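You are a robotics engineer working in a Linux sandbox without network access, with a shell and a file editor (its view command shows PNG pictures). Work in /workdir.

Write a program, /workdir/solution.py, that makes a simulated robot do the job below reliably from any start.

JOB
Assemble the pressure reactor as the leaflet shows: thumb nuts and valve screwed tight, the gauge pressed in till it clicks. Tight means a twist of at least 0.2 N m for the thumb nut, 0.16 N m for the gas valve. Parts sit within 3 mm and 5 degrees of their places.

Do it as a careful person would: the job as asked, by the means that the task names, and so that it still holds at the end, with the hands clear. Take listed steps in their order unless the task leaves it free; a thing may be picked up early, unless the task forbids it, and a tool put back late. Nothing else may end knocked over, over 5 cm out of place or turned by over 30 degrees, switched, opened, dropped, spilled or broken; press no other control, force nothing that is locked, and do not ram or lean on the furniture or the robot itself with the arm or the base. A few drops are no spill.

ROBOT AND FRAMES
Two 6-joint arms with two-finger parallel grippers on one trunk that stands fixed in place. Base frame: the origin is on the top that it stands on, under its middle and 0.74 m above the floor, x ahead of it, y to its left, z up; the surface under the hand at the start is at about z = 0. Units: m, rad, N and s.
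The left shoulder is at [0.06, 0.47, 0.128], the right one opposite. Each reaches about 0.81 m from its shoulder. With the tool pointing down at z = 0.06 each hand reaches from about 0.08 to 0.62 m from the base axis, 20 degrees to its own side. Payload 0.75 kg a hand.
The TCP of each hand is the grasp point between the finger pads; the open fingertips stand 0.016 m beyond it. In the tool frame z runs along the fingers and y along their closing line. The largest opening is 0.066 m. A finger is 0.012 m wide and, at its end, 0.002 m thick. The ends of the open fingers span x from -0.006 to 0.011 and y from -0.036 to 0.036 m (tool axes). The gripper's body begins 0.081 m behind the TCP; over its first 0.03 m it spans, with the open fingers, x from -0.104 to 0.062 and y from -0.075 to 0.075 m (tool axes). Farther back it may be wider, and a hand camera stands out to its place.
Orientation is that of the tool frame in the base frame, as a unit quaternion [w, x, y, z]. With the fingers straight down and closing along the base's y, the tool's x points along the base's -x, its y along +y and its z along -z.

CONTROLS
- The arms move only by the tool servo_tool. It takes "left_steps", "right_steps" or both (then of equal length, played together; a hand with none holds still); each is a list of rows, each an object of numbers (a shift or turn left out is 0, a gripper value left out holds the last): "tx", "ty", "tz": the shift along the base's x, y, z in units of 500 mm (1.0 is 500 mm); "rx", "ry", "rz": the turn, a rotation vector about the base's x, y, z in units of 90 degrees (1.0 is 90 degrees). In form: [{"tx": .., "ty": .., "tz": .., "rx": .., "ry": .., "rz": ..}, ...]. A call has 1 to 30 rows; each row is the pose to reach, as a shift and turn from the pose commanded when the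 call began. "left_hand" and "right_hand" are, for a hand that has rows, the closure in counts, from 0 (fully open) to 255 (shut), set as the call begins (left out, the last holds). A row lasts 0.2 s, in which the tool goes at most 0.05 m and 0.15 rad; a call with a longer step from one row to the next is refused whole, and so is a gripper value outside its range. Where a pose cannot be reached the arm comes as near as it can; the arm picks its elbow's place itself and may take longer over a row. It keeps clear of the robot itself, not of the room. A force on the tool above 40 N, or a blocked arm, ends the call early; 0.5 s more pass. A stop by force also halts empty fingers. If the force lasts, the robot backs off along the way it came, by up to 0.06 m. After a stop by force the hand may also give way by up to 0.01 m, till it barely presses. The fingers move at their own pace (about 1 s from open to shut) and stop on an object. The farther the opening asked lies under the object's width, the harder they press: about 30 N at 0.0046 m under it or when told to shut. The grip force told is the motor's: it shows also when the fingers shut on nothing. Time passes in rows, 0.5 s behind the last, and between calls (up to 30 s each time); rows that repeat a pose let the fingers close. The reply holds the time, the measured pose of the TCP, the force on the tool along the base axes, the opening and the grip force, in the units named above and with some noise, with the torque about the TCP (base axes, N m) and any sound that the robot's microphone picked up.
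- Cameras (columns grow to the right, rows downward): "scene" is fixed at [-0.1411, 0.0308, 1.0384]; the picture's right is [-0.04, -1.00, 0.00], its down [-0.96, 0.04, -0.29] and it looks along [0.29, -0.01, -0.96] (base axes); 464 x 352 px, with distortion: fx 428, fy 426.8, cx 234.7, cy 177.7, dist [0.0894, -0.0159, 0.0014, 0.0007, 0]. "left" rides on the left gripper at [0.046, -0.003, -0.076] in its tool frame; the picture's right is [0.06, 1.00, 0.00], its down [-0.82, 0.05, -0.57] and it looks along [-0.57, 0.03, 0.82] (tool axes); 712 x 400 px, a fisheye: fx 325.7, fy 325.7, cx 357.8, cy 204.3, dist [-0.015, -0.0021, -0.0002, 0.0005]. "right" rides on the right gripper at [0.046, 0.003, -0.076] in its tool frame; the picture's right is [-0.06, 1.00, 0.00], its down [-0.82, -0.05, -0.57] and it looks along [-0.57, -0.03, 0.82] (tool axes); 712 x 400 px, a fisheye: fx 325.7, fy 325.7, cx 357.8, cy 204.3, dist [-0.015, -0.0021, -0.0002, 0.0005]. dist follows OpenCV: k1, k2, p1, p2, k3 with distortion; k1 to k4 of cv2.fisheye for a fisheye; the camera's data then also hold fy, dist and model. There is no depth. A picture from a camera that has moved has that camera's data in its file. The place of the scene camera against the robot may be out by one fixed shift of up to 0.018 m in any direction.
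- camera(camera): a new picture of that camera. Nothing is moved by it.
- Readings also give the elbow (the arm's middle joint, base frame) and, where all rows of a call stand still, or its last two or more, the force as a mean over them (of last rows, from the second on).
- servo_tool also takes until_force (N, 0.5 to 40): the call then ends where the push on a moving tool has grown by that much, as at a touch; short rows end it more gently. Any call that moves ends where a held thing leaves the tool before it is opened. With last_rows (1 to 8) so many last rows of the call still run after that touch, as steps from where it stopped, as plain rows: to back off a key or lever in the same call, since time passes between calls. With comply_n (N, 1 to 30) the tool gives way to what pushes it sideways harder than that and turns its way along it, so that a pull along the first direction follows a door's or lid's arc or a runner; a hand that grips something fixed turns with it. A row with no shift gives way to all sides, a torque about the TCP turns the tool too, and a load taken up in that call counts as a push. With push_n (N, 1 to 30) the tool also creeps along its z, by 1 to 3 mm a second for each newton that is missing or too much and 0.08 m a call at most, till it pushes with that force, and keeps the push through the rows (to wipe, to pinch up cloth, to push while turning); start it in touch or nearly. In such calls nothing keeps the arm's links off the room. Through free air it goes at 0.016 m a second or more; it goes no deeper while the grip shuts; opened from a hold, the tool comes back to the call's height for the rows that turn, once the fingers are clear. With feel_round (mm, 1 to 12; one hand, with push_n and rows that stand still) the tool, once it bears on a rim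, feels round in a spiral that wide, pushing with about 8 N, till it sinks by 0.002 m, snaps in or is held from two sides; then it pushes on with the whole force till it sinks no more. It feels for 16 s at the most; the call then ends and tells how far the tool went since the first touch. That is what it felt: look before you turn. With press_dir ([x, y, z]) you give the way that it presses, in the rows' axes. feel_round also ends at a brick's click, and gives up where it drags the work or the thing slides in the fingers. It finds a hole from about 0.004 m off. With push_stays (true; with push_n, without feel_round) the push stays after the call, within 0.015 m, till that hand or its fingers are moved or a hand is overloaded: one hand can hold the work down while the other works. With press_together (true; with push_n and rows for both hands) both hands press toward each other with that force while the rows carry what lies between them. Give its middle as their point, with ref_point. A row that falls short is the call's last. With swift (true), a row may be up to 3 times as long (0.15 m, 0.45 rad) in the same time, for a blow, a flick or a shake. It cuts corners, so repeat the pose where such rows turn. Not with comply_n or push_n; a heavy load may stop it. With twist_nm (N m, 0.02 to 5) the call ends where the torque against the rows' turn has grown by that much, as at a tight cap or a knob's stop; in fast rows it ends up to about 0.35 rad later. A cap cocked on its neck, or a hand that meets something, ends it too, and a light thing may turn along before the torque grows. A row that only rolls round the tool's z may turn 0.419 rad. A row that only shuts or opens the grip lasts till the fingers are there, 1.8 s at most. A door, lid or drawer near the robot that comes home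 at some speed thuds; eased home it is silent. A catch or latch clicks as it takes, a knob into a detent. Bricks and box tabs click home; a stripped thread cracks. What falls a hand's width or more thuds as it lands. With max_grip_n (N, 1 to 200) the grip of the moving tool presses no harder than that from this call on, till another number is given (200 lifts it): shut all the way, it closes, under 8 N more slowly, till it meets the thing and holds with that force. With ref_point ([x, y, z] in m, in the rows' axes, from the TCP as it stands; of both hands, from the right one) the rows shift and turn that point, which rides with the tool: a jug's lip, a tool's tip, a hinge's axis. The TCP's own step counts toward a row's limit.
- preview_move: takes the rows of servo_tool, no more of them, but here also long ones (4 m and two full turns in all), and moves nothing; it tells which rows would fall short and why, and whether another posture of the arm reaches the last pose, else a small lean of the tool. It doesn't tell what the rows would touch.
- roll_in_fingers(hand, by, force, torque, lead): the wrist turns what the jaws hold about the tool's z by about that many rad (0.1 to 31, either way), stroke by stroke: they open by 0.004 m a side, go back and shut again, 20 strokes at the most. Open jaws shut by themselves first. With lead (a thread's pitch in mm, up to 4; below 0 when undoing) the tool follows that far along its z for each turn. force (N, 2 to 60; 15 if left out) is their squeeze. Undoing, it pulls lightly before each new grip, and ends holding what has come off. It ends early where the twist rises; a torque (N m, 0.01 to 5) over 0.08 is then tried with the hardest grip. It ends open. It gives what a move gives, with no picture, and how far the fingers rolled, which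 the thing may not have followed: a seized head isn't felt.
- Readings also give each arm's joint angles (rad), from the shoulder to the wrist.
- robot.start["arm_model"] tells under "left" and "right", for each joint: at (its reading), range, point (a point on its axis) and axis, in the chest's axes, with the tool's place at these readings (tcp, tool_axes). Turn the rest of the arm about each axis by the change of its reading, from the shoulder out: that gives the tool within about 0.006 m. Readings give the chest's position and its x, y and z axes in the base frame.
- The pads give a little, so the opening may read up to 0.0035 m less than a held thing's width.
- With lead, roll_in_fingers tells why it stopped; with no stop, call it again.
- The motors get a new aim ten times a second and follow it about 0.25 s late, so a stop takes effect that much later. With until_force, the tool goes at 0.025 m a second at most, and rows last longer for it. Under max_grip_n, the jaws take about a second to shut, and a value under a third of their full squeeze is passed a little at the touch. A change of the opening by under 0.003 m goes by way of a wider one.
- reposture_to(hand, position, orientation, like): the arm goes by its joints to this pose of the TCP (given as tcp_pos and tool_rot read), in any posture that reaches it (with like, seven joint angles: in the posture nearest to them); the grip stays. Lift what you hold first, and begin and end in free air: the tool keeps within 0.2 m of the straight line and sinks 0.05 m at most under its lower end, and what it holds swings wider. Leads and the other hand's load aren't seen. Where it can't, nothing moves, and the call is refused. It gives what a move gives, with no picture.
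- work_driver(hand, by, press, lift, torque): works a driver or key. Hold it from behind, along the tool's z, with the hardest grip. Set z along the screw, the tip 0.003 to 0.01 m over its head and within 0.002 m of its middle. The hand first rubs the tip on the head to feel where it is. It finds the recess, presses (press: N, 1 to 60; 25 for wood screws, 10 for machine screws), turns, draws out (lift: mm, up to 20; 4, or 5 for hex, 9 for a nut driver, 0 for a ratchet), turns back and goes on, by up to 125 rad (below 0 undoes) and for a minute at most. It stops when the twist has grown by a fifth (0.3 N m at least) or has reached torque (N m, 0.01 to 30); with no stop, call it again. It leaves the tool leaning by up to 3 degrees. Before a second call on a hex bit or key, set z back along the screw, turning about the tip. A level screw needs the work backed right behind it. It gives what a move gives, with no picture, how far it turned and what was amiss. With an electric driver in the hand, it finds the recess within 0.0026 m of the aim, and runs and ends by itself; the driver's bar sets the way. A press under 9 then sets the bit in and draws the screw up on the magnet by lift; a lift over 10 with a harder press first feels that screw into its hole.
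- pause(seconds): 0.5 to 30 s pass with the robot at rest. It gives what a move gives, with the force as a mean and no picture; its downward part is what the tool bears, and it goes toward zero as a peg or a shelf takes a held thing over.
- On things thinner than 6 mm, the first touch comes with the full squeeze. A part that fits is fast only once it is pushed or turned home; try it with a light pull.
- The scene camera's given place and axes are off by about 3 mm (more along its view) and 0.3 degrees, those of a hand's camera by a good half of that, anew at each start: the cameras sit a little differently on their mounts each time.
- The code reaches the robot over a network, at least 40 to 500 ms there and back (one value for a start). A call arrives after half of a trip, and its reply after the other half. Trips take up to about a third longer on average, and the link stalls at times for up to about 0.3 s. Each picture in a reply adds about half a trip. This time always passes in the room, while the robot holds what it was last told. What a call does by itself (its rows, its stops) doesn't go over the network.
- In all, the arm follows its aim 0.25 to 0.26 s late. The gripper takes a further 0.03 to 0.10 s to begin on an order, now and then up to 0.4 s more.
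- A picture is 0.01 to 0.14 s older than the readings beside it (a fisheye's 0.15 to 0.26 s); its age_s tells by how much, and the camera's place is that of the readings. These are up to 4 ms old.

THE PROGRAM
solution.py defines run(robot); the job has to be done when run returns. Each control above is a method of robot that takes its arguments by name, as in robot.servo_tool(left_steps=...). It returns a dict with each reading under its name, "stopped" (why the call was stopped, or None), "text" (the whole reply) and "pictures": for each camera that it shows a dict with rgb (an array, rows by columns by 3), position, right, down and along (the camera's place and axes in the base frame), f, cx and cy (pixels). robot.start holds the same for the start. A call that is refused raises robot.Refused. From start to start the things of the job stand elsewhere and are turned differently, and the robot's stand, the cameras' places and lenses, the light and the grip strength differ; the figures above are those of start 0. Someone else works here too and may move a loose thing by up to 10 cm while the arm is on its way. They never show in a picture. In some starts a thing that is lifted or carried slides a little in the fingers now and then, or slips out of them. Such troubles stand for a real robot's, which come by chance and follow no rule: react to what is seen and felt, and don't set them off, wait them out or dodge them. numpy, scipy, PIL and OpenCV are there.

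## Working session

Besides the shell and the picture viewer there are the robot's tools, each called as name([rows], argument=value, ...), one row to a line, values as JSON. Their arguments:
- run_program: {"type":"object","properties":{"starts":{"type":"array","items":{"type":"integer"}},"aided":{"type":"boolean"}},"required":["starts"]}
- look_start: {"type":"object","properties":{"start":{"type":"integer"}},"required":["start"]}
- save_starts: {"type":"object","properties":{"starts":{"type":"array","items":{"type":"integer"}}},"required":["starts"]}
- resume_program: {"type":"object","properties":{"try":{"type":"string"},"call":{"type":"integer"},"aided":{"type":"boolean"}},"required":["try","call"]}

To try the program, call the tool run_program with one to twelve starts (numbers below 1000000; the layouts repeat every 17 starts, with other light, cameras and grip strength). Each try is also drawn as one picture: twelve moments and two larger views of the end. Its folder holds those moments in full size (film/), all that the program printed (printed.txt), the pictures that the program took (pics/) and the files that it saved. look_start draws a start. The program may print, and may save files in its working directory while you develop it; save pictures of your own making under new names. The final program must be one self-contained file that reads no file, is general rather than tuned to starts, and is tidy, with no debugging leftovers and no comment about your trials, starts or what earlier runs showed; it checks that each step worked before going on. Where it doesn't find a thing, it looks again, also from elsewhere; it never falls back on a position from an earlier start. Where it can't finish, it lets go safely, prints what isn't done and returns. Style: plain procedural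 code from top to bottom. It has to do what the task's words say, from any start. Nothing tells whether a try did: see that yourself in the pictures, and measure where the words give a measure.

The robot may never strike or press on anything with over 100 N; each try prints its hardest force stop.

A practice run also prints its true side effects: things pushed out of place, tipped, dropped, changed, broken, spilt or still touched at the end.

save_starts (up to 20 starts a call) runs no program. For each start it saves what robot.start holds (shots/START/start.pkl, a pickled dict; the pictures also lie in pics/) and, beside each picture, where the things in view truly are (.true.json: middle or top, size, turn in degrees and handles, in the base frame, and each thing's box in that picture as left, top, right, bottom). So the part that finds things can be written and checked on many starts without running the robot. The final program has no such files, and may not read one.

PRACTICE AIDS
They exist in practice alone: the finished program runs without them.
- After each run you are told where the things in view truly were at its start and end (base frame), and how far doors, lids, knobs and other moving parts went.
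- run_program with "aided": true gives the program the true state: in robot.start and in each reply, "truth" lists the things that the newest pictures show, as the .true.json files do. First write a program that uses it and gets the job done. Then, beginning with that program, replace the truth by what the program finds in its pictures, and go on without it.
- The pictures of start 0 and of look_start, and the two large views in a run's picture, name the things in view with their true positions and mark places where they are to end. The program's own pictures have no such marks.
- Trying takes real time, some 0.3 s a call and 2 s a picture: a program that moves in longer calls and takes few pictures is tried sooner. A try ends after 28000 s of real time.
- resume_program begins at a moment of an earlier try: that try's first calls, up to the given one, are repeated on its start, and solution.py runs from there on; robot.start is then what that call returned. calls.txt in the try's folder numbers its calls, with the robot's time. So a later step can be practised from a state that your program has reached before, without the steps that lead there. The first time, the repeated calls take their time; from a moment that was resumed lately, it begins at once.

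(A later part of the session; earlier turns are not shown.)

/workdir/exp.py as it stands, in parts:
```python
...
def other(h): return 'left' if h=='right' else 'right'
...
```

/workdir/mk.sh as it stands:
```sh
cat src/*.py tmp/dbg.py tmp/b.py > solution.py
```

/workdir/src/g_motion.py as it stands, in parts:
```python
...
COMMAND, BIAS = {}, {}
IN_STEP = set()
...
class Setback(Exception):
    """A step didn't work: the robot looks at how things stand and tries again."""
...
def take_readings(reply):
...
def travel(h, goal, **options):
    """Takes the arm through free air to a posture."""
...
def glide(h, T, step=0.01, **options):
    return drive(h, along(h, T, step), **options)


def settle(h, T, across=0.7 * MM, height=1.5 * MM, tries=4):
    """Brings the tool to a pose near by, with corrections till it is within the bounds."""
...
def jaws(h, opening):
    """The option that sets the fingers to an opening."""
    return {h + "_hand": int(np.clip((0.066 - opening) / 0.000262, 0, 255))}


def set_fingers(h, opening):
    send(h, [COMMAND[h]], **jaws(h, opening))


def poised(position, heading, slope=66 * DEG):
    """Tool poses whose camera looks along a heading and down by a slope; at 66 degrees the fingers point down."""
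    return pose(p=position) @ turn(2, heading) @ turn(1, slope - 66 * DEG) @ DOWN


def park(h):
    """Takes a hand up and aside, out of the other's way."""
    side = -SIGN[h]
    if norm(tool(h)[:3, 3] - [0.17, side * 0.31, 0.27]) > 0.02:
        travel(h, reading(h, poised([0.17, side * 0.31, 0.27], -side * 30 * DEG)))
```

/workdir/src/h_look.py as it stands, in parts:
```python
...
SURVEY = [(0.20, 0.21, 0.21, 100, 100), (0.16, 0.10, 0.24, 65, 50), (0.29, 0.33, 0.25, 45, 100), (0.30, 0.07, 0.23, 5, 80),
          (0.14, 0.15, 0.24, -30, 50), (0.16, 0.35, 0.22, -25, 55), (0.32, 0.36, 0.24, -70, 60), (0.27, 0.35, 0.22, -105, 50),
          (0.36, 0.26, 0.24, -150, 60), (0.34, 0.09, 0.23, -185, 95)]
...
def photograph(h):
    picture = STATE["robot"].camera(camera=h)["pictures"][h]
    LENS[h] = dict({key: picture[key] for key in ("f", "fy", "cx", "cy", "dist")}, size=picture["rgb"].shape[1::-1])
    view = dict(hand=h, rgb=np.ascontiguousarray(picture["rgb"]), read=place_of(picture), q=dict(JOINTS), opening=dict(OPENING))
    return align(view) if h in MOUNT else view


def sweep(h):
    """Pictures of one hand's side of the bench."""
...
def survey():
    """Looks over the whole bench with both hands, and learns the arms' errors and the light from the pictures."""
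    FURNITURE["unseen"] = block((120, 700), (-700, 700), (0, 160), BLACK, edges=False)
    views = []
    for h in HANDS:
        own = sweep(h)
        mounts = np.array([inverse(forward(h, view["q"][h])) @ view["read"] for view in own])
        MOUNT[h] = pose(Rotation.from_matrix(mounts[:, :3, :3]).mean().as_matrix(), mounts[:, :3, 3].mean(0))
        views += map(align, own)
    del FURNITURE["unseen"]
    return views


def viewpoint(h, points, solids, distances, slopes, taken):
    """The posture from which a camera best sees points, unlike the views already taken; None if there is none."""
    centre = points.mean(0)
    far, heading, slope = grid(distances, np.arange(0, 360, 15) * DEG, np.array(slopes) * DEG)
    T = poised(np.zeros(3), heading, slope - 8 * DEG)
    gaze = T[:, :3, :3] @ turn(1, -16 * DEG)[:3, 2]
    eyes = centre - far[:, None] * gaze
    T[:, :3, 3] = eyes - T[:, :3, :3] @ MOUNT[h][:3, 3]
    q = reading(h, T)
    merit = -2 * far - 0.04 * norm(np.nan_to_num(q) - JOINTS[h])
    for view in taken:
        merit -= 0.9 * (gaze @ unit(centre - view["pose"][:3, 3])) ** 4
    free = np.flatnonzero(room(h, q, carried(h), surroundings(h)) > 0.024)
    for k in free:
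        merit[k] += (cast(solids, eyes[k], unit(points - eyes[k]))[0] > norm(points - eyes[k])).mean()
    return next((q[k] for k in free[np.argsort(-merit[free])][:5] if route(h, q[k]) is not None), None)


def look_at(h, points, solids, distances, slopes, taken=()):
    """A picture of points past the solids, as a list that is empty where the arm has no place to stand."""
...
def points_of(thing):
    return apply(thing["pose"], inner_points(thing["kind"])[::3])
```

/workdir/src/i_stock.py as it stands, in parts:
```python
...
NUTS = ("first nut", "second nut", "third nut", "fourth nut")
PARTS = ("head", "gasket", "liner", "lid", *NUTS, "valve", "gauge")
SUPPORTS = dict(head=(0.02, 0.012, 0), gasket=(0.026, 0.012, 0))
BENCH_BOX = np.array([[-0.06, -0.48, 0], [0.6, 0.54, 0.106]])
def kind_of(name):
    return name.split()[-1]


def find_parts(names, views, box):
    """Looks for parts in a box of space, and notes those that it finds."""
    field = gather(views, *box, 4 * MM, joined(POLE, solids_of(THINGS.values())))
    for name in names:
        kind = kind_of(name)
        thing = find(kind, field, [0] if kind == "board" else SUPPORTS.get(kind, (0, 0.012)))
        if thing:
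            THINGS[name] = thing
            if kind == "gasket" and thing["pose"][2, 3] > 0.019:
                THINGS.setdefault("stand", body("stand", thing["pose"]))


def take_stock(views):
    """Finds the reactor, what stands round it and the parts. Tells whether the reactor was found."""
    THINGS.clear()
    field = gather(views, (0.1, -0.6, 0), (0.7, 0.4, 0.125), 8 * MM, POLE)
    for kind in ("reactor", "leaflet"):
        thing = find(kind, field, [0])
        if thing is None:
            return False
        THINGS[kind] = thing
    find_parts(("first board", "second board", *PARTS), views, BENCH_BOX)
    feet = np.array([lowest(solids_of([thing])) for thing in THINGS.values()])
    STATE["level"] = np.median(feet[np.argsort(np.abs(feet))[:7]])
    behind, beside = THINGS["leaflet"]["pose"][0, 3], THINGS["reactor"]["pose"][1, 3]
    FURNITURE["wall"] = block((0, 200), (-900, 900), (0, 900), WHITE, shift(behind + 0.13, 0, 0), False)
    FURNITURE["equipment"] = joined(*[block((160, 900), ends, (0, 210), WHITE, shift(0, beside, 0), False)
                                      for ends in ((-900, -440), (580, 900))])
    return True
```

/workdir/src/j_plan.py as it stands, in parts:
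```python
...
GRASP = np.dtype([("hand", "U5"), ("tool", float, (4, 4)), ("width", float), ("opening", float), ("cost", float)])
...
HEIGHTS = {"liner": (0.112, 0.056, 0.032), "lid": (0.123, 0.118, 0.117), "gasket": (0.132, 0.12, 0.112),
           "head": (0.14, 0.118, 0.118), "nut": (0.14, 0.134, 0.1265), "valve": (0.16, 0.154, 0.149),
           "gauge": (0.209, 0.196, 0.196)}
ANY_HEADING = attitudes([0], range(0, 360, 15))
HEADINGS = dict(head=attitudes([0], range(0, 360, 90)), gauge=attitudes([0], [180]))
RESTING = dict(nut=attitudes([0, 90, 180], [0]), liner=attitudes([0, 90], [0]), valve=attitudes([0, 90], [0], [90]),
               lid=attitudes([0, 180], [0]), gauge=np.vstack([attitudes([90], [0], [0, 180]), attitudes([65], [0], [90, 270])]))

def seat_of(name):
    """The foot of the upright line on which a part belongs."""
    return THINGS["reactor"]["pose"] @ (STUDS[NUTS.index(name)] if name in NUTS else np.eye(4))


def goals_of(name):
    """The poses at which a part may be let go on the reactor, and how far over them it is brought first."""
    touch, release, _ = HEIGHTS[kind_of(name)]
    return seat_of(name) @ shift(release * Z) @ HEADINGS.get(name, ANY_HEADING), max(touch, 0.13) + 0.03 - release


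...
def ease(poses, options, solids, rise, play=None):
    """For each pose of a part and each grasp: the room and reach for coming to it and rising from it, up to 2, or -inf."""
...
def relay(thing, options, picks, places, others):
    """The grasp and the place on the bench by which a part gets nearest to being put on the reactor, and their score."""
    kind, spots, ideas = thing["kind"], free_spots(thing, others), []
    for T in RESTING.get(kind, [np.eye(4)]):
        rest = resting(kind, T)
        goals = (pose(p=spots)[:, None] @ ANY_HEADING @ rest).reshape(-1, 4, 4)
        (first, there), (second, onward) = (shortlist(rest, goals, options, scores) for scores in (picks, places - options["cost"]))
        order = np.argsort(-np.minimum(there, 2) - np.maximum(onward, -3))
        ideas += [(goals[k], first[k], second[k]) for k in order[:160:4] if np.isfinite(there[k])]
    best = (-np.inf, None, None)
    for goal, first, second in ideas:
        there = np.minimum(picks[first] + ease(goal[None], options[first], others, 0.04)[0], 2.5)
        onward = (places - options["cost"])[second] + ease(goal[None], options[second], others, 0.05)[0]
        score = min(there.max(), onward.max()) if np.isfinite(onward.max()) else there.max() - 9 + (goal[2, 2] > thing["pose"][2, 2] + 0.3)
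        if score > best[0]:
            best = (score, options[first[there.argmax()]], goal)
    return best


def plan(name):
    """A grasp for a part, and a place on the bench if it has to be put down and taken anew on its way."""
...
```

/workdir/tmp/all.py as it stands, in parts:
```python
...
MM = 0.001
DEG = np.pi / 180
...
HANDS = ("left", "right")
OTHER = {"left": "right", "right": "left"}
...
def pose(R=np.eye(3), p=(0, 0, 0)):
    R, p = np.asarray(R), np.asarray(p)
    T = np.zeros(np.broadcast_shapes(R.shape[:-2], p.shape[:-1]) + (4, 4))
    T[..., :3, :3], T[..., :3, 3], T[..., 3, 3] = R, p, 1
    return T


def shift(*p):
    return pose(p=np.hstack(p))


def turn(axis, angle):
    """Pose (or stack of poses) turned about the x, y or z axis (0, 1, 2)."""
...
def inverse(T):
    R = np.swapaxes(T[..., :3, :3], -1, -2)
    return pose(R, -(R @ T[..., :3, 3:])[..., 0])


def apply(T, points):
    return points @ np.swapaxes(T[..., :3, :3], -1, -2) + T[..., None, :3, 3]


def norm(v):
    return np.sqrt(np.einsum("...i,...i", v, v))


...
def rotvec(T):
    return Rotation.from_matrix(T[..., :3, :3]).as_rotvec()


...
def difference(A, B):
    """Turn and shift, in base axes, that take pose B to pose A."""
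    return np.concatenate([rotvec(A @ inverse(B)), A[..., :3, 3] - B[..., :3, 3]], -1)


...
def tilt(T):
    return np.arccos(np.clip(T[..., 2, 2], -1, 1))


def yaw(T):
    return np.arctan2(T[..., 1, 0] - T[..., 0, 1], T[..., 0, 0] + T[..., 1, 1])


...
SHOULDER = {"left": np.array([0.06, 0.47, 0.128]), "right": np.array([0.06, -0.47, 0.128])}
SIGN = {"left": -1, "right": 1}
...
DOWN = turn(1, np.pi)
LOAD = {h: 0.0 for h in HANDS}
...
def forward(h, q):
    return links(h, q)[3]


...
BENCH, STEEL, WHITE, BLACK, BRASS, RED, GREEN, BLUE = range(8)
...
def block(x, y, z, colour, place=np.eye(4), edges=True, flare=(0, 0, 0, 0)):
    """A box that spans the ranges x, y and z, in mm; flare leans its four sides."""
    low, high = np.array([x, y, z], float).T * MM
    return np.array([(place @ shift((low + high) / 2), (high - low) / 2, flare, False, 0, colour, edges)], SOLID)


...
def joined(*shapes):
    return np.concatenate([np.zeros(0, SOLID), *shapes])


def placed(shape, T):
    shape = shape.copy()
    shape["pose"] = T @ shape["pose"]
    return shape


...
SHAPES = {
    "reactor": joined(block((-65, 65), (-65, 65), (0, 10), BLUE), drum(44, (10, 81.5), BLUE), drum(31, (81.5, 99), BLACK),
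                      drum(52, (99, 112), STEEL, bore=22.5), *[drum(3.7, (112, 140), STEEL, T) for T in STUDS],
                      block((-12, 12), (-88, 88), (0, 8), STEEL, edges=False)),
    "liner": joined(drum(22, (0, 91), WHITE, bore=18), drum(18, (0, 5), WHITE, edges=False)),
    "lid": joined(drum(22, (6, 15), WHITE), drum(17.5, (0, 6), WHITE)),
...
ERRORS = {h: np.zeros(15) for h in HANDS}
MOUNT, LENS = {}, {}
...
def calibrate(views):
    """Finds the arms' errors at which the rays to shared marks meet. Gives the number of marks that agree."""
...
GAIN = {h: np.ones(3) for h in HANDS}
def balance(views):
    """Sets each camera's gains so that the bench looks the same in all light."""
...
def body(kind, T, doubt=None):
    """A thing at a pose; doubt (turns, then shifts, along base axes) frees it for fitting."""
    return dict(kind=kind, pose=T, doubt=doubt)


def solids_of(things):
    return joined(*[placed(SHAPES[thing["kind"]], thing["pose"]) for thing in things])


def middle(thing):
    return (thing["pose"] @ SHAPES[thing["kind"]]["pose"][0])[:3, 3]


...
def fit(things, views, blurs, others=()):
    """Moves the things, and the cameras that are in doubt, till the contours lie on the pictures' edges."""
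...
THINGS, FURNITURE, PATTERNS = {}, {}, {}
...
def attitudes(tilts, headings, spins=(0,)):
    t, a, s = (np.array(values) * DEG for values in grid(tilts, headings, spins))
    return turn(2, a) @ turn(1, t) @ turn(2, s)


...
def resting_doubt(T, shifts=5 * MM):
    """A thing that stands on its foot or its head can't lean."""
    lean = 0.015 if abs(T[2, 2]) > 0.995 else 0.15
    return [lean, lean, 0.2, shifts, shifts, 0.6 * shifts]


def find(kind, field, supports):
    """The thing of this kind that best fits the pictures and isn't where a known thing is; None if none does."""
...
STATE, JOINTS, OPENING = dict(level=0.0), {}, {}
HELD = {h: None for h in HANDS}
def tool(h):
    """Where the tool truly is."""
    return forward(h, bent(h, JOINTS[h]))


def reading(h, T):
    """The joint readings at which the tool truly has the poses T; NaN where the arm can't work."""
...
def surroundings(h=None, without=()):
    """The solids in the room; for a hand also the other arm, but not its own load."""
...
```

```bash
cd /workdir && python3 - <<'E'
s=open('/workdir/src/j_plan.py').read()
old=s[s.index("RESTING = "):s.index("def seat_of")]
new='''LYING = attitudes([90], [0], range(0, 360, 30))
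RESTING = dict(nut=np.vstack([attitudes([0, 180], [0]), LYING]), liner=np.vstack([attitudes([0], [0]), LYING]),
               valve=np.vstack([attitudes([0], [0]), LYING[3::3]]), lid=attitudes([0, 180], [0]),
               gauge=np.vstack([LYING[::6], attitudes([65], [0], [90, 270])]))


'''
s=s.replace(old,new).replace("order[:160:4]","order[:60:4]")
open('/workdir/src/j_plan.py','w').write(s)

s=open('/workdir/src/g_motion.py').read()
old=s[s.index("def park(h)"):]
new='''def park(h):
    """Takes a hand up and aside, out of the other's way."""
    side = -SIGN[h]
    if norm(tool(h)[:3, 3] - [0.17, side * 0.31, 0.27]) > 0.02:
        travel(h, reading(h, poised([0.17, side * 0.31, 0.27], -side * 30 * DEG)))
    if not HELD[h] and OPENING[h] < 0.06:
        set_fingers(h, 0.066)
'''
s=s.replace(old,new)
open('/workdir/src/g_motion.py','w').write(s)

s=open('/workdir/src/h_look.py').read()
s=s.replace("> norm(points - eyes[k])).mean()","> norm(points - eyes[k]) - 5 * MM).mean()")
s=s.replace('''    FURNITURE["unseen"] = block((120, 700), (-700, 700), (0, 160), BLACK, edges=False)
    views = []
    for h in HANDS:
        own = sweep(h)
        mounts = np.array([inverse(forward(h, view["q"][h])) @ view["read"] for view in own])
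        MOUNT[h] = pose(Rotation.from_matrix(mounts[:, :3, :3]).mean().as_matrix(), mounts[:, :3, 3].mean(0))
        views += map(align, own)
    del FURNITURE["unseen"]
    return views
''','''    FURNITURE["unseen"] = block((120, 700), (-700, 700), (0, 160), BLACK, edges=False)
    views = []
    for h in HANDS:
        own = sweep(h)
        if len(own) < len(SURVEY) / 2:
            raise Setback(f"the {h} hand couldn't look round")
        mounts = np.array([inverse(forward(h, view["q"][h])) @ view["read"] for view in own])
        MOUNT[h] = pose(Rotation.from_matrix(mounts[:, :3, :3]).mean().as_matrix(), mounts[:, :3, 3].mean(0))
        views += map(align, own)
    del FURNITURE["unseen"]
    calibrate(views)
    balance(views)
    return views
''')
open('/workdir/src/h_look.py','w').write(s)

s=open('/workdir/src/i_stock.py').read()
s=s.replace('''def find_parts(names, views, box):''','''def find_parts(names, views, box, supports=None):''')
s=s.replace('''thing = find(kind, field, [0] if kind == "board" else SUPPORTS.get(kind, (0, 0.012)))''','''thing = find(kind, field, supports or SUPPORTS.get(kind, (0, 0.012)))''')
s=s.replace('SUPPORTS = dict(head','SUPPORTS = dict(board=(0,), head')
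s=s.replace('''thing["pose"][2, 3] > 0.019:''','''abs(thing["pose"][2, 3] - 0.026) < 0.007:''')
s=s.replace('''parts. Tells whether the reactor was found."""''','''parts."""''').replace("            return False\n",'''            raise Setback(f"the {kind} wasn't found")\n''').replace("    return True\n","")
s+='''

def search_round(name, place):
    """Looks for a part near the place where it was last, from several sides."""
    ring = apply(turn(2, np.arange(8) * 45 * DEG), np.array([[0.04, 0, 0.02], [0.1, 0, 0.02]])).reshape(-1, 3) + [*place[:2], 0]
    FURNITURE["unseen"] = block((-150, 150), (-150, 150), (0, 90), BLACK, shift(*place[:2], 0), False)
    views = []
    for h in sorted(HANDS, key=lambda h: norm(SHOULDER[h] - place)):
        park(OTHER[h])
        for _ in range(3):
            views += look_at(h, ring, solids_of(THINGS.values()), (0.25, 0.31), (45, 60, 75), views)
        find_parts([name], views, (np.r_[place[:2] - 0.16, 0], np.r_[place[:2] + 0.16, 0.106]))
        if name in THINGS:
            break
    del FURNITURE["unseen"]
    axis = THINGS["reactor"]["pose"][:2, 3]
    if name not in THINGS and norm(place[:2] - axis) < 0.15:
        find_parts([name], views, (np.r_[axis - 0.08, 0.1], np.r_[axis + 0.08, 0.24]), (0.112, 0.127, 0.14))


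def search(name):
    """Finds a part that isn't where it was thought to be: first near there, then all over the bench."""
    if name in THINGS:
        search_round(name, middle(THINGS.pop(name)))
    if name not in THINGS:
        find_parts([name], [view for h in HANDS for view in sweep(h)], BENCH_BOX)
    if name not in THINGS:
        raise Setback(f"the {name} wasn't found")
'''
open('/workdir/src/i_stock.py','w').write(s)
E
cat > src/k_handle.py <<'E'


# ---------------------------------------------------------------- picking and placing

SEATED, BARE_REACTOR, REACTOR_FOR = {}, SHAPES["reactor"], {}
MASS = dict(head=0.7, valve=0.12, liner=0.08, gauge=0.08)
PLAY = 9 * MM


def all_but(*things):
    return [other for other in THINGS.values() if not any(other is thing for thing in things)]


def confirm(thing, views):
    """Corrects a resting thing's pose by new pictures; a setback if they don't show it there."""
    trial = body(thing["kind"], thing["pose"], resting_doubt(thing["pose"], 4 * MM))
    fit([trial], views, [4, 3, 2.5, 2, 1.5, 1.2, 1.2, 1.2], all_but(thing))
    if trial["match"] < 0.42:
        thing["lost"] = True
        raise Setback(f"the {thing['kind']} isn't where it was")
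    thing["pose"] = trial["pose"]


def grip(h, width):
    """Shuts the fingers; tells whether they hold something that wide."""
    set_fingers(h, 0)
    return -5 * MM < OPENING[h] - width < 4 * MM


def back_off(h, far=0.045):
    """Draws the hand back along its fingers, or as much of that as the arm can."""
    for share in (1, 0.6, 0.3):
        T = tool(h) @ shift(0, 0, -share * far)
        if not np.isnan(reading(h, T)).any():
            return glide(h, T, touching=True)
    return False


def let_go(h):
    if HELD[h]:
        HELD[h].pop("grasp")
    HELD[h], LOAD[h] = None, 0.0
    set_fingers(h, OPENING[h] + PLAY + 2 * MM)
    back_off(h)


def pick(name, grasp):
    """Looks at a part, takes it with a grasp and lifts it."""
    thing, h = THINGS[name], str(grasp["hand"])
    park(OTHER[h])
    before = grasp["tool"] @ shift(0, 0, -0.045)
    coming = dict(pose=thing["pose"] @ before @ MOUNT[h])
    views = look_at(h, points_of(thing), solids_of(all_but(thing)), (0.16, 0.2, 0.25), (35, 50, 65), [coming])
    if views:
        confirm(thing, views)
    travel(h, reading(h, thing["pose"] @ before), **jaws(h, grasp["opening"]))
    confirm(thing, views + [photograph(h)])
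    settle(h, thing["pose"] @ before, 1.5 * MM, 3 * MM, 2)
    T = thing["pose"] @ grasp["tool"]
    settle(h, T, 1.0 * MM, 1.0 * MM)
    if norm(tool(h)[:3, 3] - T[:3, 3]) > 3 * MM or not grip(h, grasp["width"]):
        set_fingers(h, grasp["opening"])
        back_off(h)
        thing.update(lost=True, failures=thing.get("failures", 0) + 1)
        raise Setback(f"the fingers missed the {name}")
    offset = (inverse(tool(h)) @ T)[:3, 3] * [1, 0, 1]
    thing.update(grasp=shift(offset) @ inverse(grasp["tool"]), width=OPENING[h])
    HELD[h], LOAD[h] = thing, MASS.get(thing["kind"], 0.0)
    glide(h, shift(0.05 * Z) @ tool(h), touching=True)
    check_hold(h)


def check_hold(h):
    if OPENING[h] < HELD[h]["width"] - 6 * MM:
        raise Setback(f"the {HELD[h]['kind']} slipped out")


def holding(h, T):
    """The tool's pose at which the thing in the hand has a pose."""
    return T @ inverse(HELD[h]["grasp"])


def put_down(h, goal):
    """Sets the thing in the hand on the bench."""
    thing = HELD[h]
    travel(h, reading(h, holding(h, shift(0.04 * Z) @ goal)))
    check_hold(h)
    thing["doubt"] = [0.06] * 3 + [2 * MM] * 3
    fit([thing], [photograph(h)], [3, 2, 1.5, 1.2], all_but(thing))
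    thing["grasp"] = inverse(tool(h)) @ thing["pose"]
    settle(h, holding(h, shift(6 * MM * Z) @ goal), 2 * MM, 2 * MM, 2)
    glide(h, holding(h, shift(-2.5 * MM * Z) @ goal), 3 * MM, touching=True)
    thing["pose"] = goal
    let_go(h)


def set_seated(name, T):
    """Makes a part, at a pose relative to the reactor, one with the reactor's shape; None takes it off again."""
    THINGS.pop(name, None)
    SEATED[name] = T
    if T is None:
        THINGS[name] = body(kind_of(name), THINGS["reactor"]["pose"] @ SEATED.pop(name))
    SHAPES["reactor"] = joined(BARE_REACTOR, *[placed(SHAPES[kind_of(part)], place) for part, place in SEATED.items()])


def side_views(h, name, count):
    """Pictures that the other hand takes of a part's seat, from the side; with a count of 0, one from where it is."""
    helper, views = OTHER[h], []
    line = apply(seat_of(name), np.outer(HEIGHTS[kind_of(name)][0] + np.arange(-4, 30, 4) * MM, Z))
    for _ in range(count):
        views += look_at(helper, line, surroundings(helper, [THINGS.get(name)]), (0.17, 0.21, 0.26), (6, 16, 28), views)
    return [dict(view, doubt=[0.007] * 3 + [3 * MM] * 3) for view in views or [photograph(helper)]]


def fit_reactor(h, views, part):
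    """Corrects the reactor's pose, as one hand's arm has it, and the places of the other hand's camera."""
    reactor = THINGS["reactor"]
    reactor["doubt"] = [0.008, 0.008, 0.015] + [3 * MM] * 3
    fit([reactor], views, [5, 4, 3, 2, 1.5, 1.5], all_but(reactor) if "grasp" in part else all_but(reactor, part))
    if reactor["match"] < 0.35:
        raise Setback("the reactor doesn't show well enough")
    REACTOR_FOR[h] = reactor["pose"]


def measure(h, name, count):
    """Finds how the part in the hand and the reactor lie to each other."""
    reactor, part = THINGS["reactor"], HELD[h]
    views = side_views(h, name, count) + [photograph(h)]
    fit_reactor(h, views, part)
    part["doubt"] = [0.07] * 3 + [3 * MM] * 3
    fit([part], [dict(view, doubt=None) for view in views], [5, 4, 3, 2.5, 2, 2], all_but(part))
    fit([reactor, part], views, [2, 1.5, 1.2, 1, 1, 1], all_but(reactor, part))
    if part["match"] < 0.35:
        raise Setback(f"the {name} doesn't sit well in the fingers")
    part["grasp"], REACTOR_FOR[h] = inverse(tool(h)) @ part["pose"], reactor["pose"]


def height_of(thing):
    return (inverse(THINGS["reactor"]["pose"]) @ thing["pose"])[2, 3]


def bring(h, name):
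    """Carries the part in the hand over its seat. Gives the heading that it is to have there."""
    part, (goals, rise) = HELD[h], goals_of(name)
    option = np.array([(h, inverse(part["grasp"]), part["width"], 0, 0)], GRASP)
    over = reading(h, holding(h, shift(rise * Z) @ goals))
    scores = ease(goals, option, surroundings(without=[part]), rise, PLAY)[:, 0] - 0.03 * norm(np.nan_to_num(over) - JOINTS[h])
    best = np.argmax(scores)
    if not np.isfinite(scores[best]):
        raise Setback(f"the {name} can't be put in as it is held")
    travel(h, over[best])
    check_hold(h)
    return HEADINGS.get(name, ANY_HEADING)[best]


def insert(h, name):
    """Leads the part in the hand onto its seat with light touches, looking between them, and lowers it."""
    part, (touch, release, _) = HELD[h], HEIGHTS[kind_of(name)]
    THINGS["reactor"]["pose"] = REACTOR_FOR.get(h, THINGS["reactor"]["pose"])
    heading = bring(h, name)

    def aim(height, offset=(0, 0)):
        return holding(h, seat_of(name) @ shift(*offset, height) @ heading)

    settle(h, aim(touch + 0.016), 2 * MM, 3 * MM, 2)
    measure(h, name, 2)
    for attempt in range(14):
        if attempt % 3 == 0:
            settle(h, aim(touch + 8 * MM), 1 * MM, 2 * MM, 3)
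            measure(h, name, 2 * (attempt == 6))
        offset = 0.55 * MM * np.sqrt(attempt) * np.array([np.cos(2.4 * attempt), np.sin(2.4 * attempt)])
        settle(h, aim(touch + 3 * MM, offset), 0.4 * MM, 1.5 * MM, 5)
        glide(h, aim(touch - 6.5 * MM, offset), 1.6 * MM, touching=True)
        check_hold(h)
        if height_of(part) < touch - 3.5 * MM:
            glide(h, shift((release - 1 * MM - height_of(part)) * Z) @ tool(h), 4 * MM, touching=True)
            if height_of(part) < release + 3 * MM:
                return
        glide(h, shift((touch + 7 * MM - height_of(part)) * Z) @ tool(h), 4 * MM, touching=True)
    raise Setback(f"the {name} didn't go in")


def inspect(h, name, heights, moves=0):
    """Looks at a part that should be on its seat, at one of the heights. Gives its pose relative to the seat."""
    part, trials = THINGS[name], []
    views = side_views(h, name, moves) + [photograph(h)]
    fit_reactor(h, views, part)
    seat = seat_of(name)
    for height in heights:
        trial = body(part["kind"], seat @ shift(height * Z) @ turn(2, yaw(inverse(seat) @ part["pose"])), [0.05, 0.05, 0.15] + [2 * MM] * 3)
        fit([trial], [dict(view, doubt=None) for view in views], [3, 2.5, 2, 1.5, 1.2, 1.2], all_but(part))
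        trials.append(trial)
    best = max(trials, key=lambda trial: trial["match"])
    if best["match"] < 0.35:
        part["lost"] = True
        raise Setback(f"the {name} doesn't show on its seat")
    part["pose"] = best["pose"]
    return inverse(seat) @ best["pose"]


def fetch(name):
    """Gets a part into a hand that can put it on the reactor, by way of the bench if need be. Gives that hand."""
    for _ in range(4):
        if THINGS.get(name, dict(lost=True)).get("lost"):
            search(name)
        grasp, stopover = plan(name)
        pick(name, grasp)
        if stopover is None:
            return str(grasp["hand"])
        put_down(str(grasp["hand"]), stopover)
    raise Setback(f"the {name} couldn't be turned the right way")


def put_on(name):
    """Puts a part on the reactor, lets go and checks that it sits there."""
    touch, release, end = HEIGHTS[kind_of(name)]
    rest = release if kind_of(name) in ("nut", "valve") else end
    h = next((h for h in HANDS if HELD[h]), None) or fetch(name)
    insert(h, name)
    let_go(h)
    T = inspect(h, name, sorted({rest, release, touch}))
    if abs(T[2, 3] - rest) > 2.5 * MM or norm(T[:2, 3]) > 2.5 * MM or tilt(T) > (4 if rest == end else 12) * DEG:
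        raise Setback(f"the {name} doesn't sit right")
    set_seated(name, inverse(THINGS["reactor"]["pose"]) @ seat_of(name) @ shift(rest * Z) @ turn(2, yaw(T)))
E
cat > tmp/dbg.py <<'E'
# ---- development hooks (not part of the final program)
import pickle,time,traceback,copy,os
np.set_printoptions(linewidth=220,suppress=True,precision=2)
FL=open('log.txt','w',buffering=1); PK=open('views.pkl','wb'); DBG=dict(n=0,v=0,truth=None,depth=0); FT=open('fits.pkl','wb'); CK=open('ck.pkl','wb')
def say(*a): print('%d t%.0f c%.0f'%(DBG['n'],STATE.get('reply',{}).get('time',0),time.process_time()),*a,file=FL)
def mm(v): return (np.asarray(v)*1e3).round(1)
def sound(r): return [l[:200] for l in r['text'].split('\n') if not l.startswith(('left_','right_','chest','time','left joints','right joints','stops so far'))]
class Proxy:
    def __init__(s,r): s.r=r; s.Refused=r.Refused; s.start=r.start
    def __getattr__(s,k):
        def f(**kw):
            r=getattr(s.r,k)(**kw); DBG['n']+=1; DBG['truth']=r.get('truth')
            if k not in('camera',) and sound(r): say('TEXT',k,sound(r))
            return r
        return f
def hook(name,after=None,before=None):
    f=globals()[name]
    def g(*a,**k):
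        if before: before(*a,**k)
        try: r=f(*a,**k)
        except Setback as e:
            if not getattr(e,'said',0): say('SETBACK in',name,e); e.said=1
            raise
        if after: after(r,*a,**k)
        return r
    globals()[name]=g
def _ph(v,h):
    v['truth']=DBG['truth']; v['n']=DBG['v']; v['call']=DBG['n']; DBG['v']+=1
    pickle.dump(dict(v,rgb=cv2.imencode('.png',v['rgb'])[1]),PK); PK.flush()
hook('photograph',_ph)
def strip(t): return {k:v for k,v in t.items() if k in('kind','pose','doubt','match','shown','error','tally')}
def _f0(things,views,blurs,others=()):
    DBG['f0']=[strip(t) for t in things],[(v['n'],v['pose'],v.get('doubt')) for v in views]
def _f1(r,things,views,blurs,others=()):
    if DBG.get('finding'): return
    pickle.dump(dict(call=DBG['n'],t0=DBG['f0'][0],v0=DBG['f0'][1],t1=[strip(t) for t in things],v1=[v['pose'] for v in views],blurs=blurs,others=[strip(t) for t in others],seated=dict(SEATED),cal=(LENS,MOUNT,ERRORS,GAIN,LOAD)),FT); FT.flush(); DBG['k']=DBG.get('k',-1)+1
    say('  fit#%d'%DBG['k'],[v['n'] for v in views],*['%s m%.2f n%d d%s r%s e%s'%(t['kind'],t['match'],t['shown'],mm(middle(t)-middle(u)),(rotvec(t['pose']@inverse(u['pose']))/DEG).round(1),mm(t['error'][3:])) for t,u in zip(things,DBG['f0'][0])])
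hook('fit',_f1,_f0)
hook('find',lambda r,k,*a:(DBG.update(finding=0),say('find',k,r and (mm(middle(r)),round(tilt(r['pose'])/DEG),round(float(r['match']),2)))),lambda *a:DBG.update(finding=1))
hook('plan',lambda r,n:say('PLAN',n,r[0]['hand'],'w',mm(r[0]['width']),'open',mm(r[0]['opening']),'slant',round(tilt(r[0]['tool']@DOWN)/DEG),'at',mm(middle(THINGS[n])),'relay',None if r[1] is None else (mm(r[1][:3,3]),round(tilt(r[1])/DEG))))
def rel(h):
    t=HELD[h]
    if not t: return ''
    n=[k for k,v in THINGS.items() if v is t][0]; T=inverse(seat_of(n))@t['pose']
    return 'seat %s tilt %.1f'%(mm(T[:3,3]),tilt(T)/DEG) if norm(T[:2,3])<.03 else ''
def _gl(r,h,T,*a,**k):
    if not DBG['depth']: say('  glide',h,mm(difference(tool(h),T)[3:]),rel(h),STATE['reply'][h+'_contact_force'],mm(OPENING[h]),'' if r else 'CUT')
hook('glide',_gl)
def _se(r,h,T,*a,**k):
    n=DBG['n']-DBG['depth']; DBG['depth']=0; e=difference(tool(h),T); say('  settle',h,n,mm(e[3:]),(e[:3]/DEG).round(1),rel(h),STATE['reply'][h+'_contact_force'])
hook('settle',_se,lambda *a,**k:DBG.update(depth=DBG['n']))
hook('grip',lambda r,h,w:say('  grip',h,mm(OPENING[h]),mm(w),STATE['reply'][h+'_grip_force'],r))
hook('travel',lambda r,h,g,**k:say('  travel',h,mm(tool(h)[:3,3]),mm(difference(forward(h,JOINTS[h]),forward(h,g))[3:])) if THINGS else 0)
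hook('measure',lambda r,h,n,c:say('MEASURE',n,rel(h)))
hook('inspect',lambda T,h,n,*a,**k:say('INSPECT',n,mm(T[:3,3]),'tilt %.1f yaw %.1f'%(tilt(T)/DEG,yaw(T)/DEG)))
for _n in('pick','insert','put_down','search','put_on'): hook(_n,None,lambda *a,_n=_n:say(_n.upper(),*[x for x in a if isinstance(x,str)]))
KEEP='THINGS FURNITURE SEATED REACTOR_FOR LENS MOUNT ERRORS GAIN LOAD HELD COMMAND BIAS IN_STEP'.split()
def checkpoint(tag):
    pickle.dump(dict(tag=tag,n=DBG['n'],level=STATE['level'],shape=SHAPES['reactor'],**{k:globals()[k] for k in KEEP+[k for k in('PROGRESS',) if k in globals()]}),CK); CK.flush(); say('CHECKPOINT',tag)
def loadall(f):
    o=[]; f=open(f,'rb')
    while True:
        try: o.append(pickle.load(f))
        except EOFError: return o
def restore(run,n):
    c=[c for c in loadall('/workdir/runs/%s/ck.pkl'%run) if c['n']==n][-1]
    for k in KEEP+[k for k in('PROGRESS',) if k in c]: globals()[k].clear(); globals()[k].update(c[k])
    STATE['level']=c['level']; SHAPES['reactor']=c['shape']; DBG['n']=n
E
cat > tmp/b.py <<'E'
def run(robot):
    STATE['robot']=Proxy(robot); take_readings(robot.start)
    try:
        take_stock(survey()); checkpoint('stock')
        for n in ('liner','lid','gasket','head',*NUTS):
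            for k in range(3):
                try: put_on(n); checkpoint(n); break
                except Setback as e:
                    say('RETRY',e); DBG['depth']=0; FURNITURE.pop('unseen',None)
                    for h in HANDS:
                        if HELD[h] and OPENING[h]<HELD[h]['width']-.006: HELD[h]['lost']=True; let_go(h)
            else: break
    except Exception: say(traceback.format_exc())
E
sh mk.sh; python3 -c "import solution"; rm -f log.txt views.pkl fits.pkl ck.pkl
```

```text
(no output)
```

run_program(starts=[120,121,123,124])

```text
start 120: the program ran to its end; ended at 184 s after 80 calls; force stops 0; side effects: none; picture: runs/031_start120/film.png
truly, at the start (base frame, m): white liner middle [0.365, 0.25, 0.046], turned 63.0 degrees; liner lid middle [0.244, 0.348, 0.008], turned 44.0 degrees; red gasket middle [0.109, 0.204, 0.029], turned -83.0 degrees; reactor head middle [0.219, 0.216, 0.041], turned -83.0 degrees; thumb nut middle [0.373, -0.093, 0.016], turned -71.0 degrees; thumb nut middle [0.076, -0.29, 0.016], turned 150.0 degrees; thumb nut middle [0.255, -0.22, 0.028], turned 149.0 degrees; thumb nut middle [0.136, 0.022, 0.016], turned -170.0 degrees; gas valve middle [0.331, -0.211, 0.03], turned 162.0 degrees; pressure gauge middle [0.193, -0.283, 0.038], turned -22.0 degrees; leaflet middle [0.505, -0.022, 0.133], turned -91.0 degrees; parts board middle [0.18, -0.202, 0.012], turned -66.0 degrees; parts board middle [0.174, 0.211, 0.016], turned -83.0 degrees; green sample tube middle [0.309, -0.515, 0.101], turned -90.0 degrees; red sample tube middle [0.361, -0.515, 0.101], turned -90.0 degrees; yellow sample tube middle [0.257, -0.515, 0.101], turned -90.0 degrees
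truly, at the end (base frame, m): white liner middle [0.285, -0.01, 0.078], turned -34.0 degrees; red gasket middle [0.109, 0.204, 0.029], turned -83.0 degrees; reactor head middle [0.219, 0.216, 0.041], turned -83.0 degrees; thumb nut middle [0.373, -0.093, 0.016], turned -71.0 degrees; thumb nut middle [0.076, -0.29, 0.016], turned 150.0 degrees; thumb nut middle [0.255, -0.22, 0.028], turned 149.0 degrees; thumb nut middle [0.136, 0.022, 0.016], turned -170.0 degrees; gas valve middle [0.331, -0.211, 0.03], turned 162.0 degrees; pressure gauge middle [0.193, -0.283, 0.038], turned -22.0 degrees; parts board middle [0.18, -0.202, 0.012], turned -66.0 degrees; leaflet middle [0.505, -0.022, 0.133], turned -91.0 degrees; parts board middle [0.174, 0.211, 0.016], turned -83.0 degrees; green sample tube middle [0.309, -0.515, 0.101], turned -90.0 degrees; yellow sample tube middle [0.257, -0.515, 0.101], turned -90.0 degrees; red sample tube middle [0.361, -0.515, 0.101], turned -90.0 degrees; blue sample tube middle [0.413, -0.515, 0.101], turned -90.0 degrees

start 121: the program ran to its end; ended at 195 s after 83 calls; force stops 0; side effects: none; picture: runs/031_start121/film.png
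truly, at the start (base frame, m): white liner middle [0.395, 0.383, 0.046], turned 78.0 degrees; liner lid middle [0.259, 0.453, 0.008], turned -63.0 degrees; red gasket middle [0.137, 0.251, 0.029], turned -76.0 degrees; reactor head middle [0.244, 0.278, 0.041], turned -76.0 degrees; thumb nut middle [0.389, 0.154, 0.016], turned 154.0 degrees; thumb nut middle [0.186, 0.046, 0.016], turned -145.0 degrees; thumb nut middle [0.336, 0.009, 0.016], turned -149.0 degrees; thumb nut middle [0.09, -0.012, 0.016], turned -80.0 degrees; gas valve middle [0.332, -0.201, 0.042], turned 20.0 degrees; pressure gauge middle [0.25, 0.012, 0.038], turned -17.0 degrees; green sample tube middle [0.309, -0.415, 0.101], turned -90.0 degrees; yellow sample tube middle [0.257, -0.415, 0.101], turned -90.0 degrees; red sample tube middle [0.361, -0.415, 0.101], turned -90.0 degrees; blue sample tube middle [0.413, -0.415, 0.101], turned -90.0 degrees; parts board middle [0.2, 0.267, 0.016], turned -76.0 degrees; tube holder middle [0.335, -0.415, 0.026], turned -90.0 degrees
truly, at the end (base frame, m): white liner middle [0.285, 0.09, 0.078], turned 72.0 degrees; liner lid middle [0.259, 0.453, 0.008], turned -63.0 degrees; red gasket middle [0.137, 0.251, 0.029], turned -76.0 degrees; reactor head middle [0.244, 0.278, 0.041], turned -76.0 degrees; thumb nut middle [0.389, 0.154, 0.016], turned 154.0 degrees; thumb nut middle [0.186, 0.046, 0.016], turned -145.0 degrees; thumb nut middle [0.336, 0.009, 0.016], turned -149.0 degrees; thumb nut middle [0.09, -0.012, 0.016], turned -80.0 degrees; gas valve middle [0.332, -0.201, 0.042], turned 20.0 degrees; pressure gauge middle [0.25, 0.012, 0.038], turned -17.0 degrees; parts board middle [0.286, -0.149, 0.012], turned -86.0 degrees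; leaflet middle [0.521, -0.03, 0.133], turned -91.0 degrees; parts board middle [0.2, 0.267, 0.016], turned -76.0 degrees; green sample tube middle [0.309, -0.415, 0.101], turned -90.0 degrees; yellow sample tube middle [0.257, -0.415, 0.101], turned -90.0 degrees; red sample tube middle [0.361, -0.415, 0.101], turned -90.0 degrees

start 123: the program ran to its end; ended at 177 s after 78 calls; force stops 0; side effects: none; picture: runs/031_start123/film.png
truly, at the start (base frame, m): white liner middle [0.379, 0.097, 0.046], turned -11.0 degrees; liner lid middle [0.057, 0.295, 0.008], turned 80.0 degrees; red gasket middle [0.165, 0.272, 0.029], turned -84.0 degrees; reactor head middle [0.275, 0.284, 0.041], turned -84.0 degrees; thumb nut middle [0.187, -0.017, 0.016], turned -78.0 degrees; thumb nut middle [0.1, -0.01, 0.016], turned 83.0 degrees; thumb nut middle [0.344, -0.221, 0.016], turned -156.0 degrees; thumb nut middle [0.2, -0.084, 0.028], turned -131.0 degrees; gas valve middle [0.36, 0.028, 0.03], turned -113.0 degrees; pressure gauge middle [0.159, 0.083, 0.038], turned -10.0 degrees; parts board middle [0.265, -0.11, 0.012], turned -90.0 degrees; parts board middle [0.23, 0.279, 0.016], turned -84.0 degrees; leaflet middle [0.522, 0.004, 0.133], turned -91.0 degrees; yellow sample tube middle [0.257, -0.415, 0.101], turned -90.0 degrees; green sample tube middle [0.309, -0.415, 0.101], turned -90.0 degrees; red sample tube middle [0.361, -0.415, 0.101], turned -90.0 degrees
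truly, at the end (base frame, m): white liner middle [0.285, 0.09, 0.078], turned -10.0 degrees; liner lid middle [0.057, 0.295, 0.008], turned 80.0 degrees; red gasket middle [0.165, 0.272, 0.029], turned -84.0 degrees; reactor head middle [0.275, 0.284, 0.041], turned -84.0 degrees; thumb nut middle [0.187, -0.017, 0.016], turned -78.0 degrees; thumb nut middle [0.1, -0.01, 0.016], turned 83.0 degrees; thumb nut middle [0.344, -0.221, 0.016], turned -156.0 degrees; thumb nut middle [0.2, -0.084, 0.028], turned -131.0 degrees; gas valve middle [0.36, 0.028, 0.03], turned -113.0 degrees; pressure gauge middle [0.159, 0.083, 0.038], turned -10.0 degrees; parts board middle [0.265, -0.11, 0.012], turned -90.0 degrees; leaflet middle [0.522, 0.004, 0.133], turned -91.0 degrees; parts board middle [0.23, 0.279, 0.016], turned -84.0 degrees; green sample tube middle [0.309, -0.415, 0.101], turned -90.0 degrees; yellow sample tube middle [0.257, -0.415, 0.101], turned -90.0 degrees; red sample tube middle [0.361, -0.415, 0.101], turned -90.0 degrees

start 124: the program ran to its end; ended at 204 s after 82 calls; force stops 0; side effects: none; picture: runs/031_start124/film.png
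truly, at the start (base frame, m): white liner middle [0.464, 0.234, 0.046], turned 25.0 degrees; liner lid middle [0.132, 0.091, 0.008], turned 98.0 degrees; red gasket middle [0.226, 0.169, 0.029], turned -85.0 degrees; reactor head middle [0.336, 0.178, 0.041], turned -85.0 degrees; thumb nut middle [0.297, -0.293, 0.016], turned -8.0 degrees; thumb nut middle [0.249, -0.118, 0.016], turned 41.0 degrees; thumb nut middle [0.142, 0.055, 0.016], turned -165.0 degrees; thumb nut middle [0.109, -0.254, 0.016], turned 8.0 degrees; gas valve middle [0.358, -0.05, 0.03], turned 160.0 degrees; pressure gauge middle [0.252, -0.187, 0.05], turned -137.0 degrees; parts board middle [0.291, 0.174, 0.016], turned -85.0 degrees; parts board middle [0.265, -0.21, 0.012], turned -90.0 degrees; leaflet middle [0.534, -0.09, 0.133], turned -90.0 degrees
truly, at the end (base frame, m): white liner middle [0.285, -0.01, 0.078], turned -121.0 degrees; liner lid middle [0.132, 0.091, 0.008], turned 98.0 degrees; red gasket middle [0.226, 0.169, 0.029], turned -85.0 degrees; reactor head middle [0.336, 0.178, 0.041], turned -85.0 degrees; thumb nut middle [0.297, -0.293, 0.016], turned -8.0 degrees; thumb nut middle [0.249, -0.118, 0.016], turned 41.0 degrees; thumb nut middle [0.142, 0.055, 0.016], turned -165.0 degrees; thumb nut middle [0.109, -0.254, 0.016], turned 8.0 degrees; gas valve middle [0.358, -0.05, 0.03], turned 160.0 degrees; pressure gauge middle [0.252, -0.187, 0.05], turned -137.0 degrees; parts board middle [0.265, -0.21, 0.012], turned -90.0 degrees; parts board middle [0.291, 0.174, 0.016], turned -85.0 degrees; leaflet middle [0.534, -0.09, 0.133], turned -90.0 degrees; green sample tube middle [0.309, -0.515, 0.101], turned -90.0 degrees; yellow sample tube middle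 [0.257, -0.515, 0.101], turned -90.0 degrees; red sample tube middle [0.361, -0.515, 0.101], turned -90.0 degrees
```

```bash
cd /workdir; cat runs/031_start120/log.txt | cut -c1-220; tail -12 runs/031_start12[134]/log.txt | cut -c1-200
```

```text
45 t79 c16 find reactor (array([292.2,  -7.6,   4.4]), 0, 0.64)
45 t79 c17 find leaflet (array([491.2, -12.9, 132.9]), 3, 0.81)
45 t79 c26 find board (array([ 186.5, -202.2,    6.1]), 0, 0.74)
45 t79 c27 find board (array([180. , 214.4,   7.2]), 0, 0.73)
45 t79 c31 find head (array([225.3, 220.1,  25.7]), 1, 0.69)
45 t79 c33 find gasket (array([115.1, 207. ,  30.4]), 1, 0.6)
45 t79 c35 find liner (array([371.7, 253.8,  46.3]), 0, 0.83)
45 t79 c38 find lid (array([250.3, 352.2,  10.7]), 1, 0.85)
45 t79 c40 find nut (array([380.8, -91.1,  25.5]), 1, 0.86)
45 t79 c41 find nut (array([ 262.2, -219. ,   37.7]), 1, 0.83)
45 t79 c42 find nut (array([142.2,  22.6,  23.9]), 1, 0.83)
45 t79 c43 find nut (array([  82.3, -289.2,   25. ]), 1, 0.81)
45 t79 c53 find valve (array([ 321.8, -205.1,   32.1]), 1, 0.69)
45 t79 c60 find gauge (array([ 198.8, -282.1,   49.6]), 1, 0.72)
45 t79 c60 CHECKPOINT stock
45 t79 c60 PUT_ON liner
45 t79 c61 PLAN liner left w 44.0 open 60.0 slant 12 at [371.7 253.8  46.3] relay None
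45 t79 c61 PICK liner
46 t116 c61   travel right [ 170.8 -309.1  267.5] [ 0.8  0.9 -2.5]
48 t122 c61   travel left [393.9 330.2 103.3] [-0.9  1.2  0.7]
49 t122 c61   fit#0 [20] liner m0.74 n164 d[-0.5 -1.5  0. ] r[ 0.3  0.  -9.1] e[0.1 0.3 0.1]
50 t128 c61   travel left [360.1 254.6 126.3] [-0.9  0.1 -0.4]
51 t128 c61   fit#1 [20, 21] liner m0.83 n338 d[0.7 2.4 0.5] r[-0.2 -0.4  4.5] e[0.1 0.  0.1]
52 t129 c61   settle left 1 [-0.  -1.  -1.1] [-0.   0.2 -0.4]  [3.1, -1.4, 0.0]
54 t132 c61   settle left 2 [-0.1  0.8 -0.1] [-0.1  0.2  0.2]  [0.4, -0.2, 1.7]
55 t133 c61   grip left 43.0 44.0 32.5 True
56 t135 c62   glide left [-0.9  0.2 -3. ]  [0.0, 0.1, -4.8] 43.0 
56 t135 c62 INSERT left liner
57 t140 c62   travel left [289.3  -7.5 239.1] [-2.8 -1.6 -1.7]
58 t142 c62   settle left 1 [ 0.5 -0.3 -1.1] [ 0.2 -0.   0.3] seat [  0.6   0.  126.9] tilt 0.2 [4.0, -7.0, 1.1]
60 t151 c62   travel right [213.5 -30.9 157.8] [-1.  -0.1  2.1]
64 t168 c65   travel right [ 297.  -121.1  182. ] [ 2.2 -1.1  1.7]
66 t168 c65   fit#2 [22, 23, 24] reactor m0.67 n746 d[1.1 2.6 2.5] r[ 0.4 -0.2 -0.1] e[0.3 0.4 0.3]
66 t168 c65   fit#3 [22, 23, 24] liner m0.67 n364 d[ 0.  -0.5 -1.1] r[ 1.5  0.5 -0.1] e[0.1 0.1 0.1]
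66 t168 c65   fit#4 [22, 23, 24] reactor m0.60 n739 d[-0.3  0.3  1. ] r[ 0.3  0.1 -0.1] e[0.2 0.3 0.1] liner m0.62 n369 d[ 0.2 -0.4  0.2] r[-0.   0.1  4.9] e[0.  0.1 0.1]
66 t168 c65 MEASURE liner seat [  0.3  -0.4 127.1] tilt 0.6
67 t170 c65   settle left 1 [ 0.8  0.5 -1.2] [ 0.3 -0.1  0.4] seat [  0.9   0.8 118.8] tilt 0.3 [3.7, -6.5, 0.1]
69 t170 c66   fit#5 [25, 26] reactor m0.67 n449 d[ 0.2 -0.5 -1. ] r[-0.2  0.1  0.4] e[0.3 0.4 0.2]
69 t170 c66   fit#6 [25, 26] liner m0.74 n271 d[-0.1  1.1  1.6] r[-0.3 -0.5  5.4] e[0.1 0.1 0.1]
69 t170 c66   fit#7 [25, 26] reactor m0.60 n445 d[-0.   0.3 -0.8] r[0.3 0.1 0.2] e[0.2 0.4 0.1] liner m0.67 n272 d[ 0.  -0.3 -0.5] r[-0.7 -0.1  4.8] e[0.  0.1 0.1]
69 t170 c66 MEASURE liner seat [  0.8   1.2 121.6] tilt 1.0
74 t176 c66   settle left 5 [ 0.3  1.6 -0.7] [ 0.3  0.1 -0.1] seat [  0.3   2.  114.3] tilt 0.3 [2.7, -3.4, 0.1]
75 t178 c66   glide left [-0.1 -0.7  0.7] seat [  0.1  -0.7 106.2] tilt 0.2 [4.5, -7.0, 1.3] 43.0 
76 t181 c66   glide left [-0.5 -0.3  2.6] seat [-0.2 -1.2 57.6] tilt 0.3 [0.2, 0.8, 1.9] 43.0 
78 t184 c66   glide left [ 0.4 -0.6  0.1]  [-0.5, 0.6, -2.7] 54.1 
80 t184 c67   fit#8 [27, 28] reactor m0.69 n633 d[-0.3 -1.8  1.3] r[-0.8  0.  -0.5] e[0.2 0.3 0.1]
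80 t184 c67   fit#9 [27, 28] liner m0.82 n168 d[-0.1  1.7 -0.2] r[ 2.8 -0.1 -1.6] e[0.2 0.2 0.1]
80 t184 c67   fit#10 [27, 28] liner m0.37 n216 d[-0.8  0.  -0.2] r[-0.2  2.8 -2.2] e[0.1 0.2 0.1]
80 t184 c67   fit#11 [27, 28] liner m0.30 n286 d[ 1.  -0.9  0.1] r[ 0.   1.8 -2.5] e[0.1 0.1 0.1]
80 t184 c67 INSPECT liner [-0.   3.9 31.9] tilt 2.8 yaw -91.6
80 t184 c67 SETBACK in put_on the liner doesn't sit right
80 t184 c67 RETRY the liner doesn't sit right
80 t184 c67 PUT_ON liner
80 t184 c69 SETBACK in plan the liner can't be grasped where it is
80 t184 c69 RETRY the liner can't be grasped where it is
80 t184 c69 PUT_ON liner
80 t184 c70 SETBACK in plan the liner can't be grasped where it is
80 t184 c70 RETRY the liner can't be grasped where it istail: option used in invalid context -- 1
```

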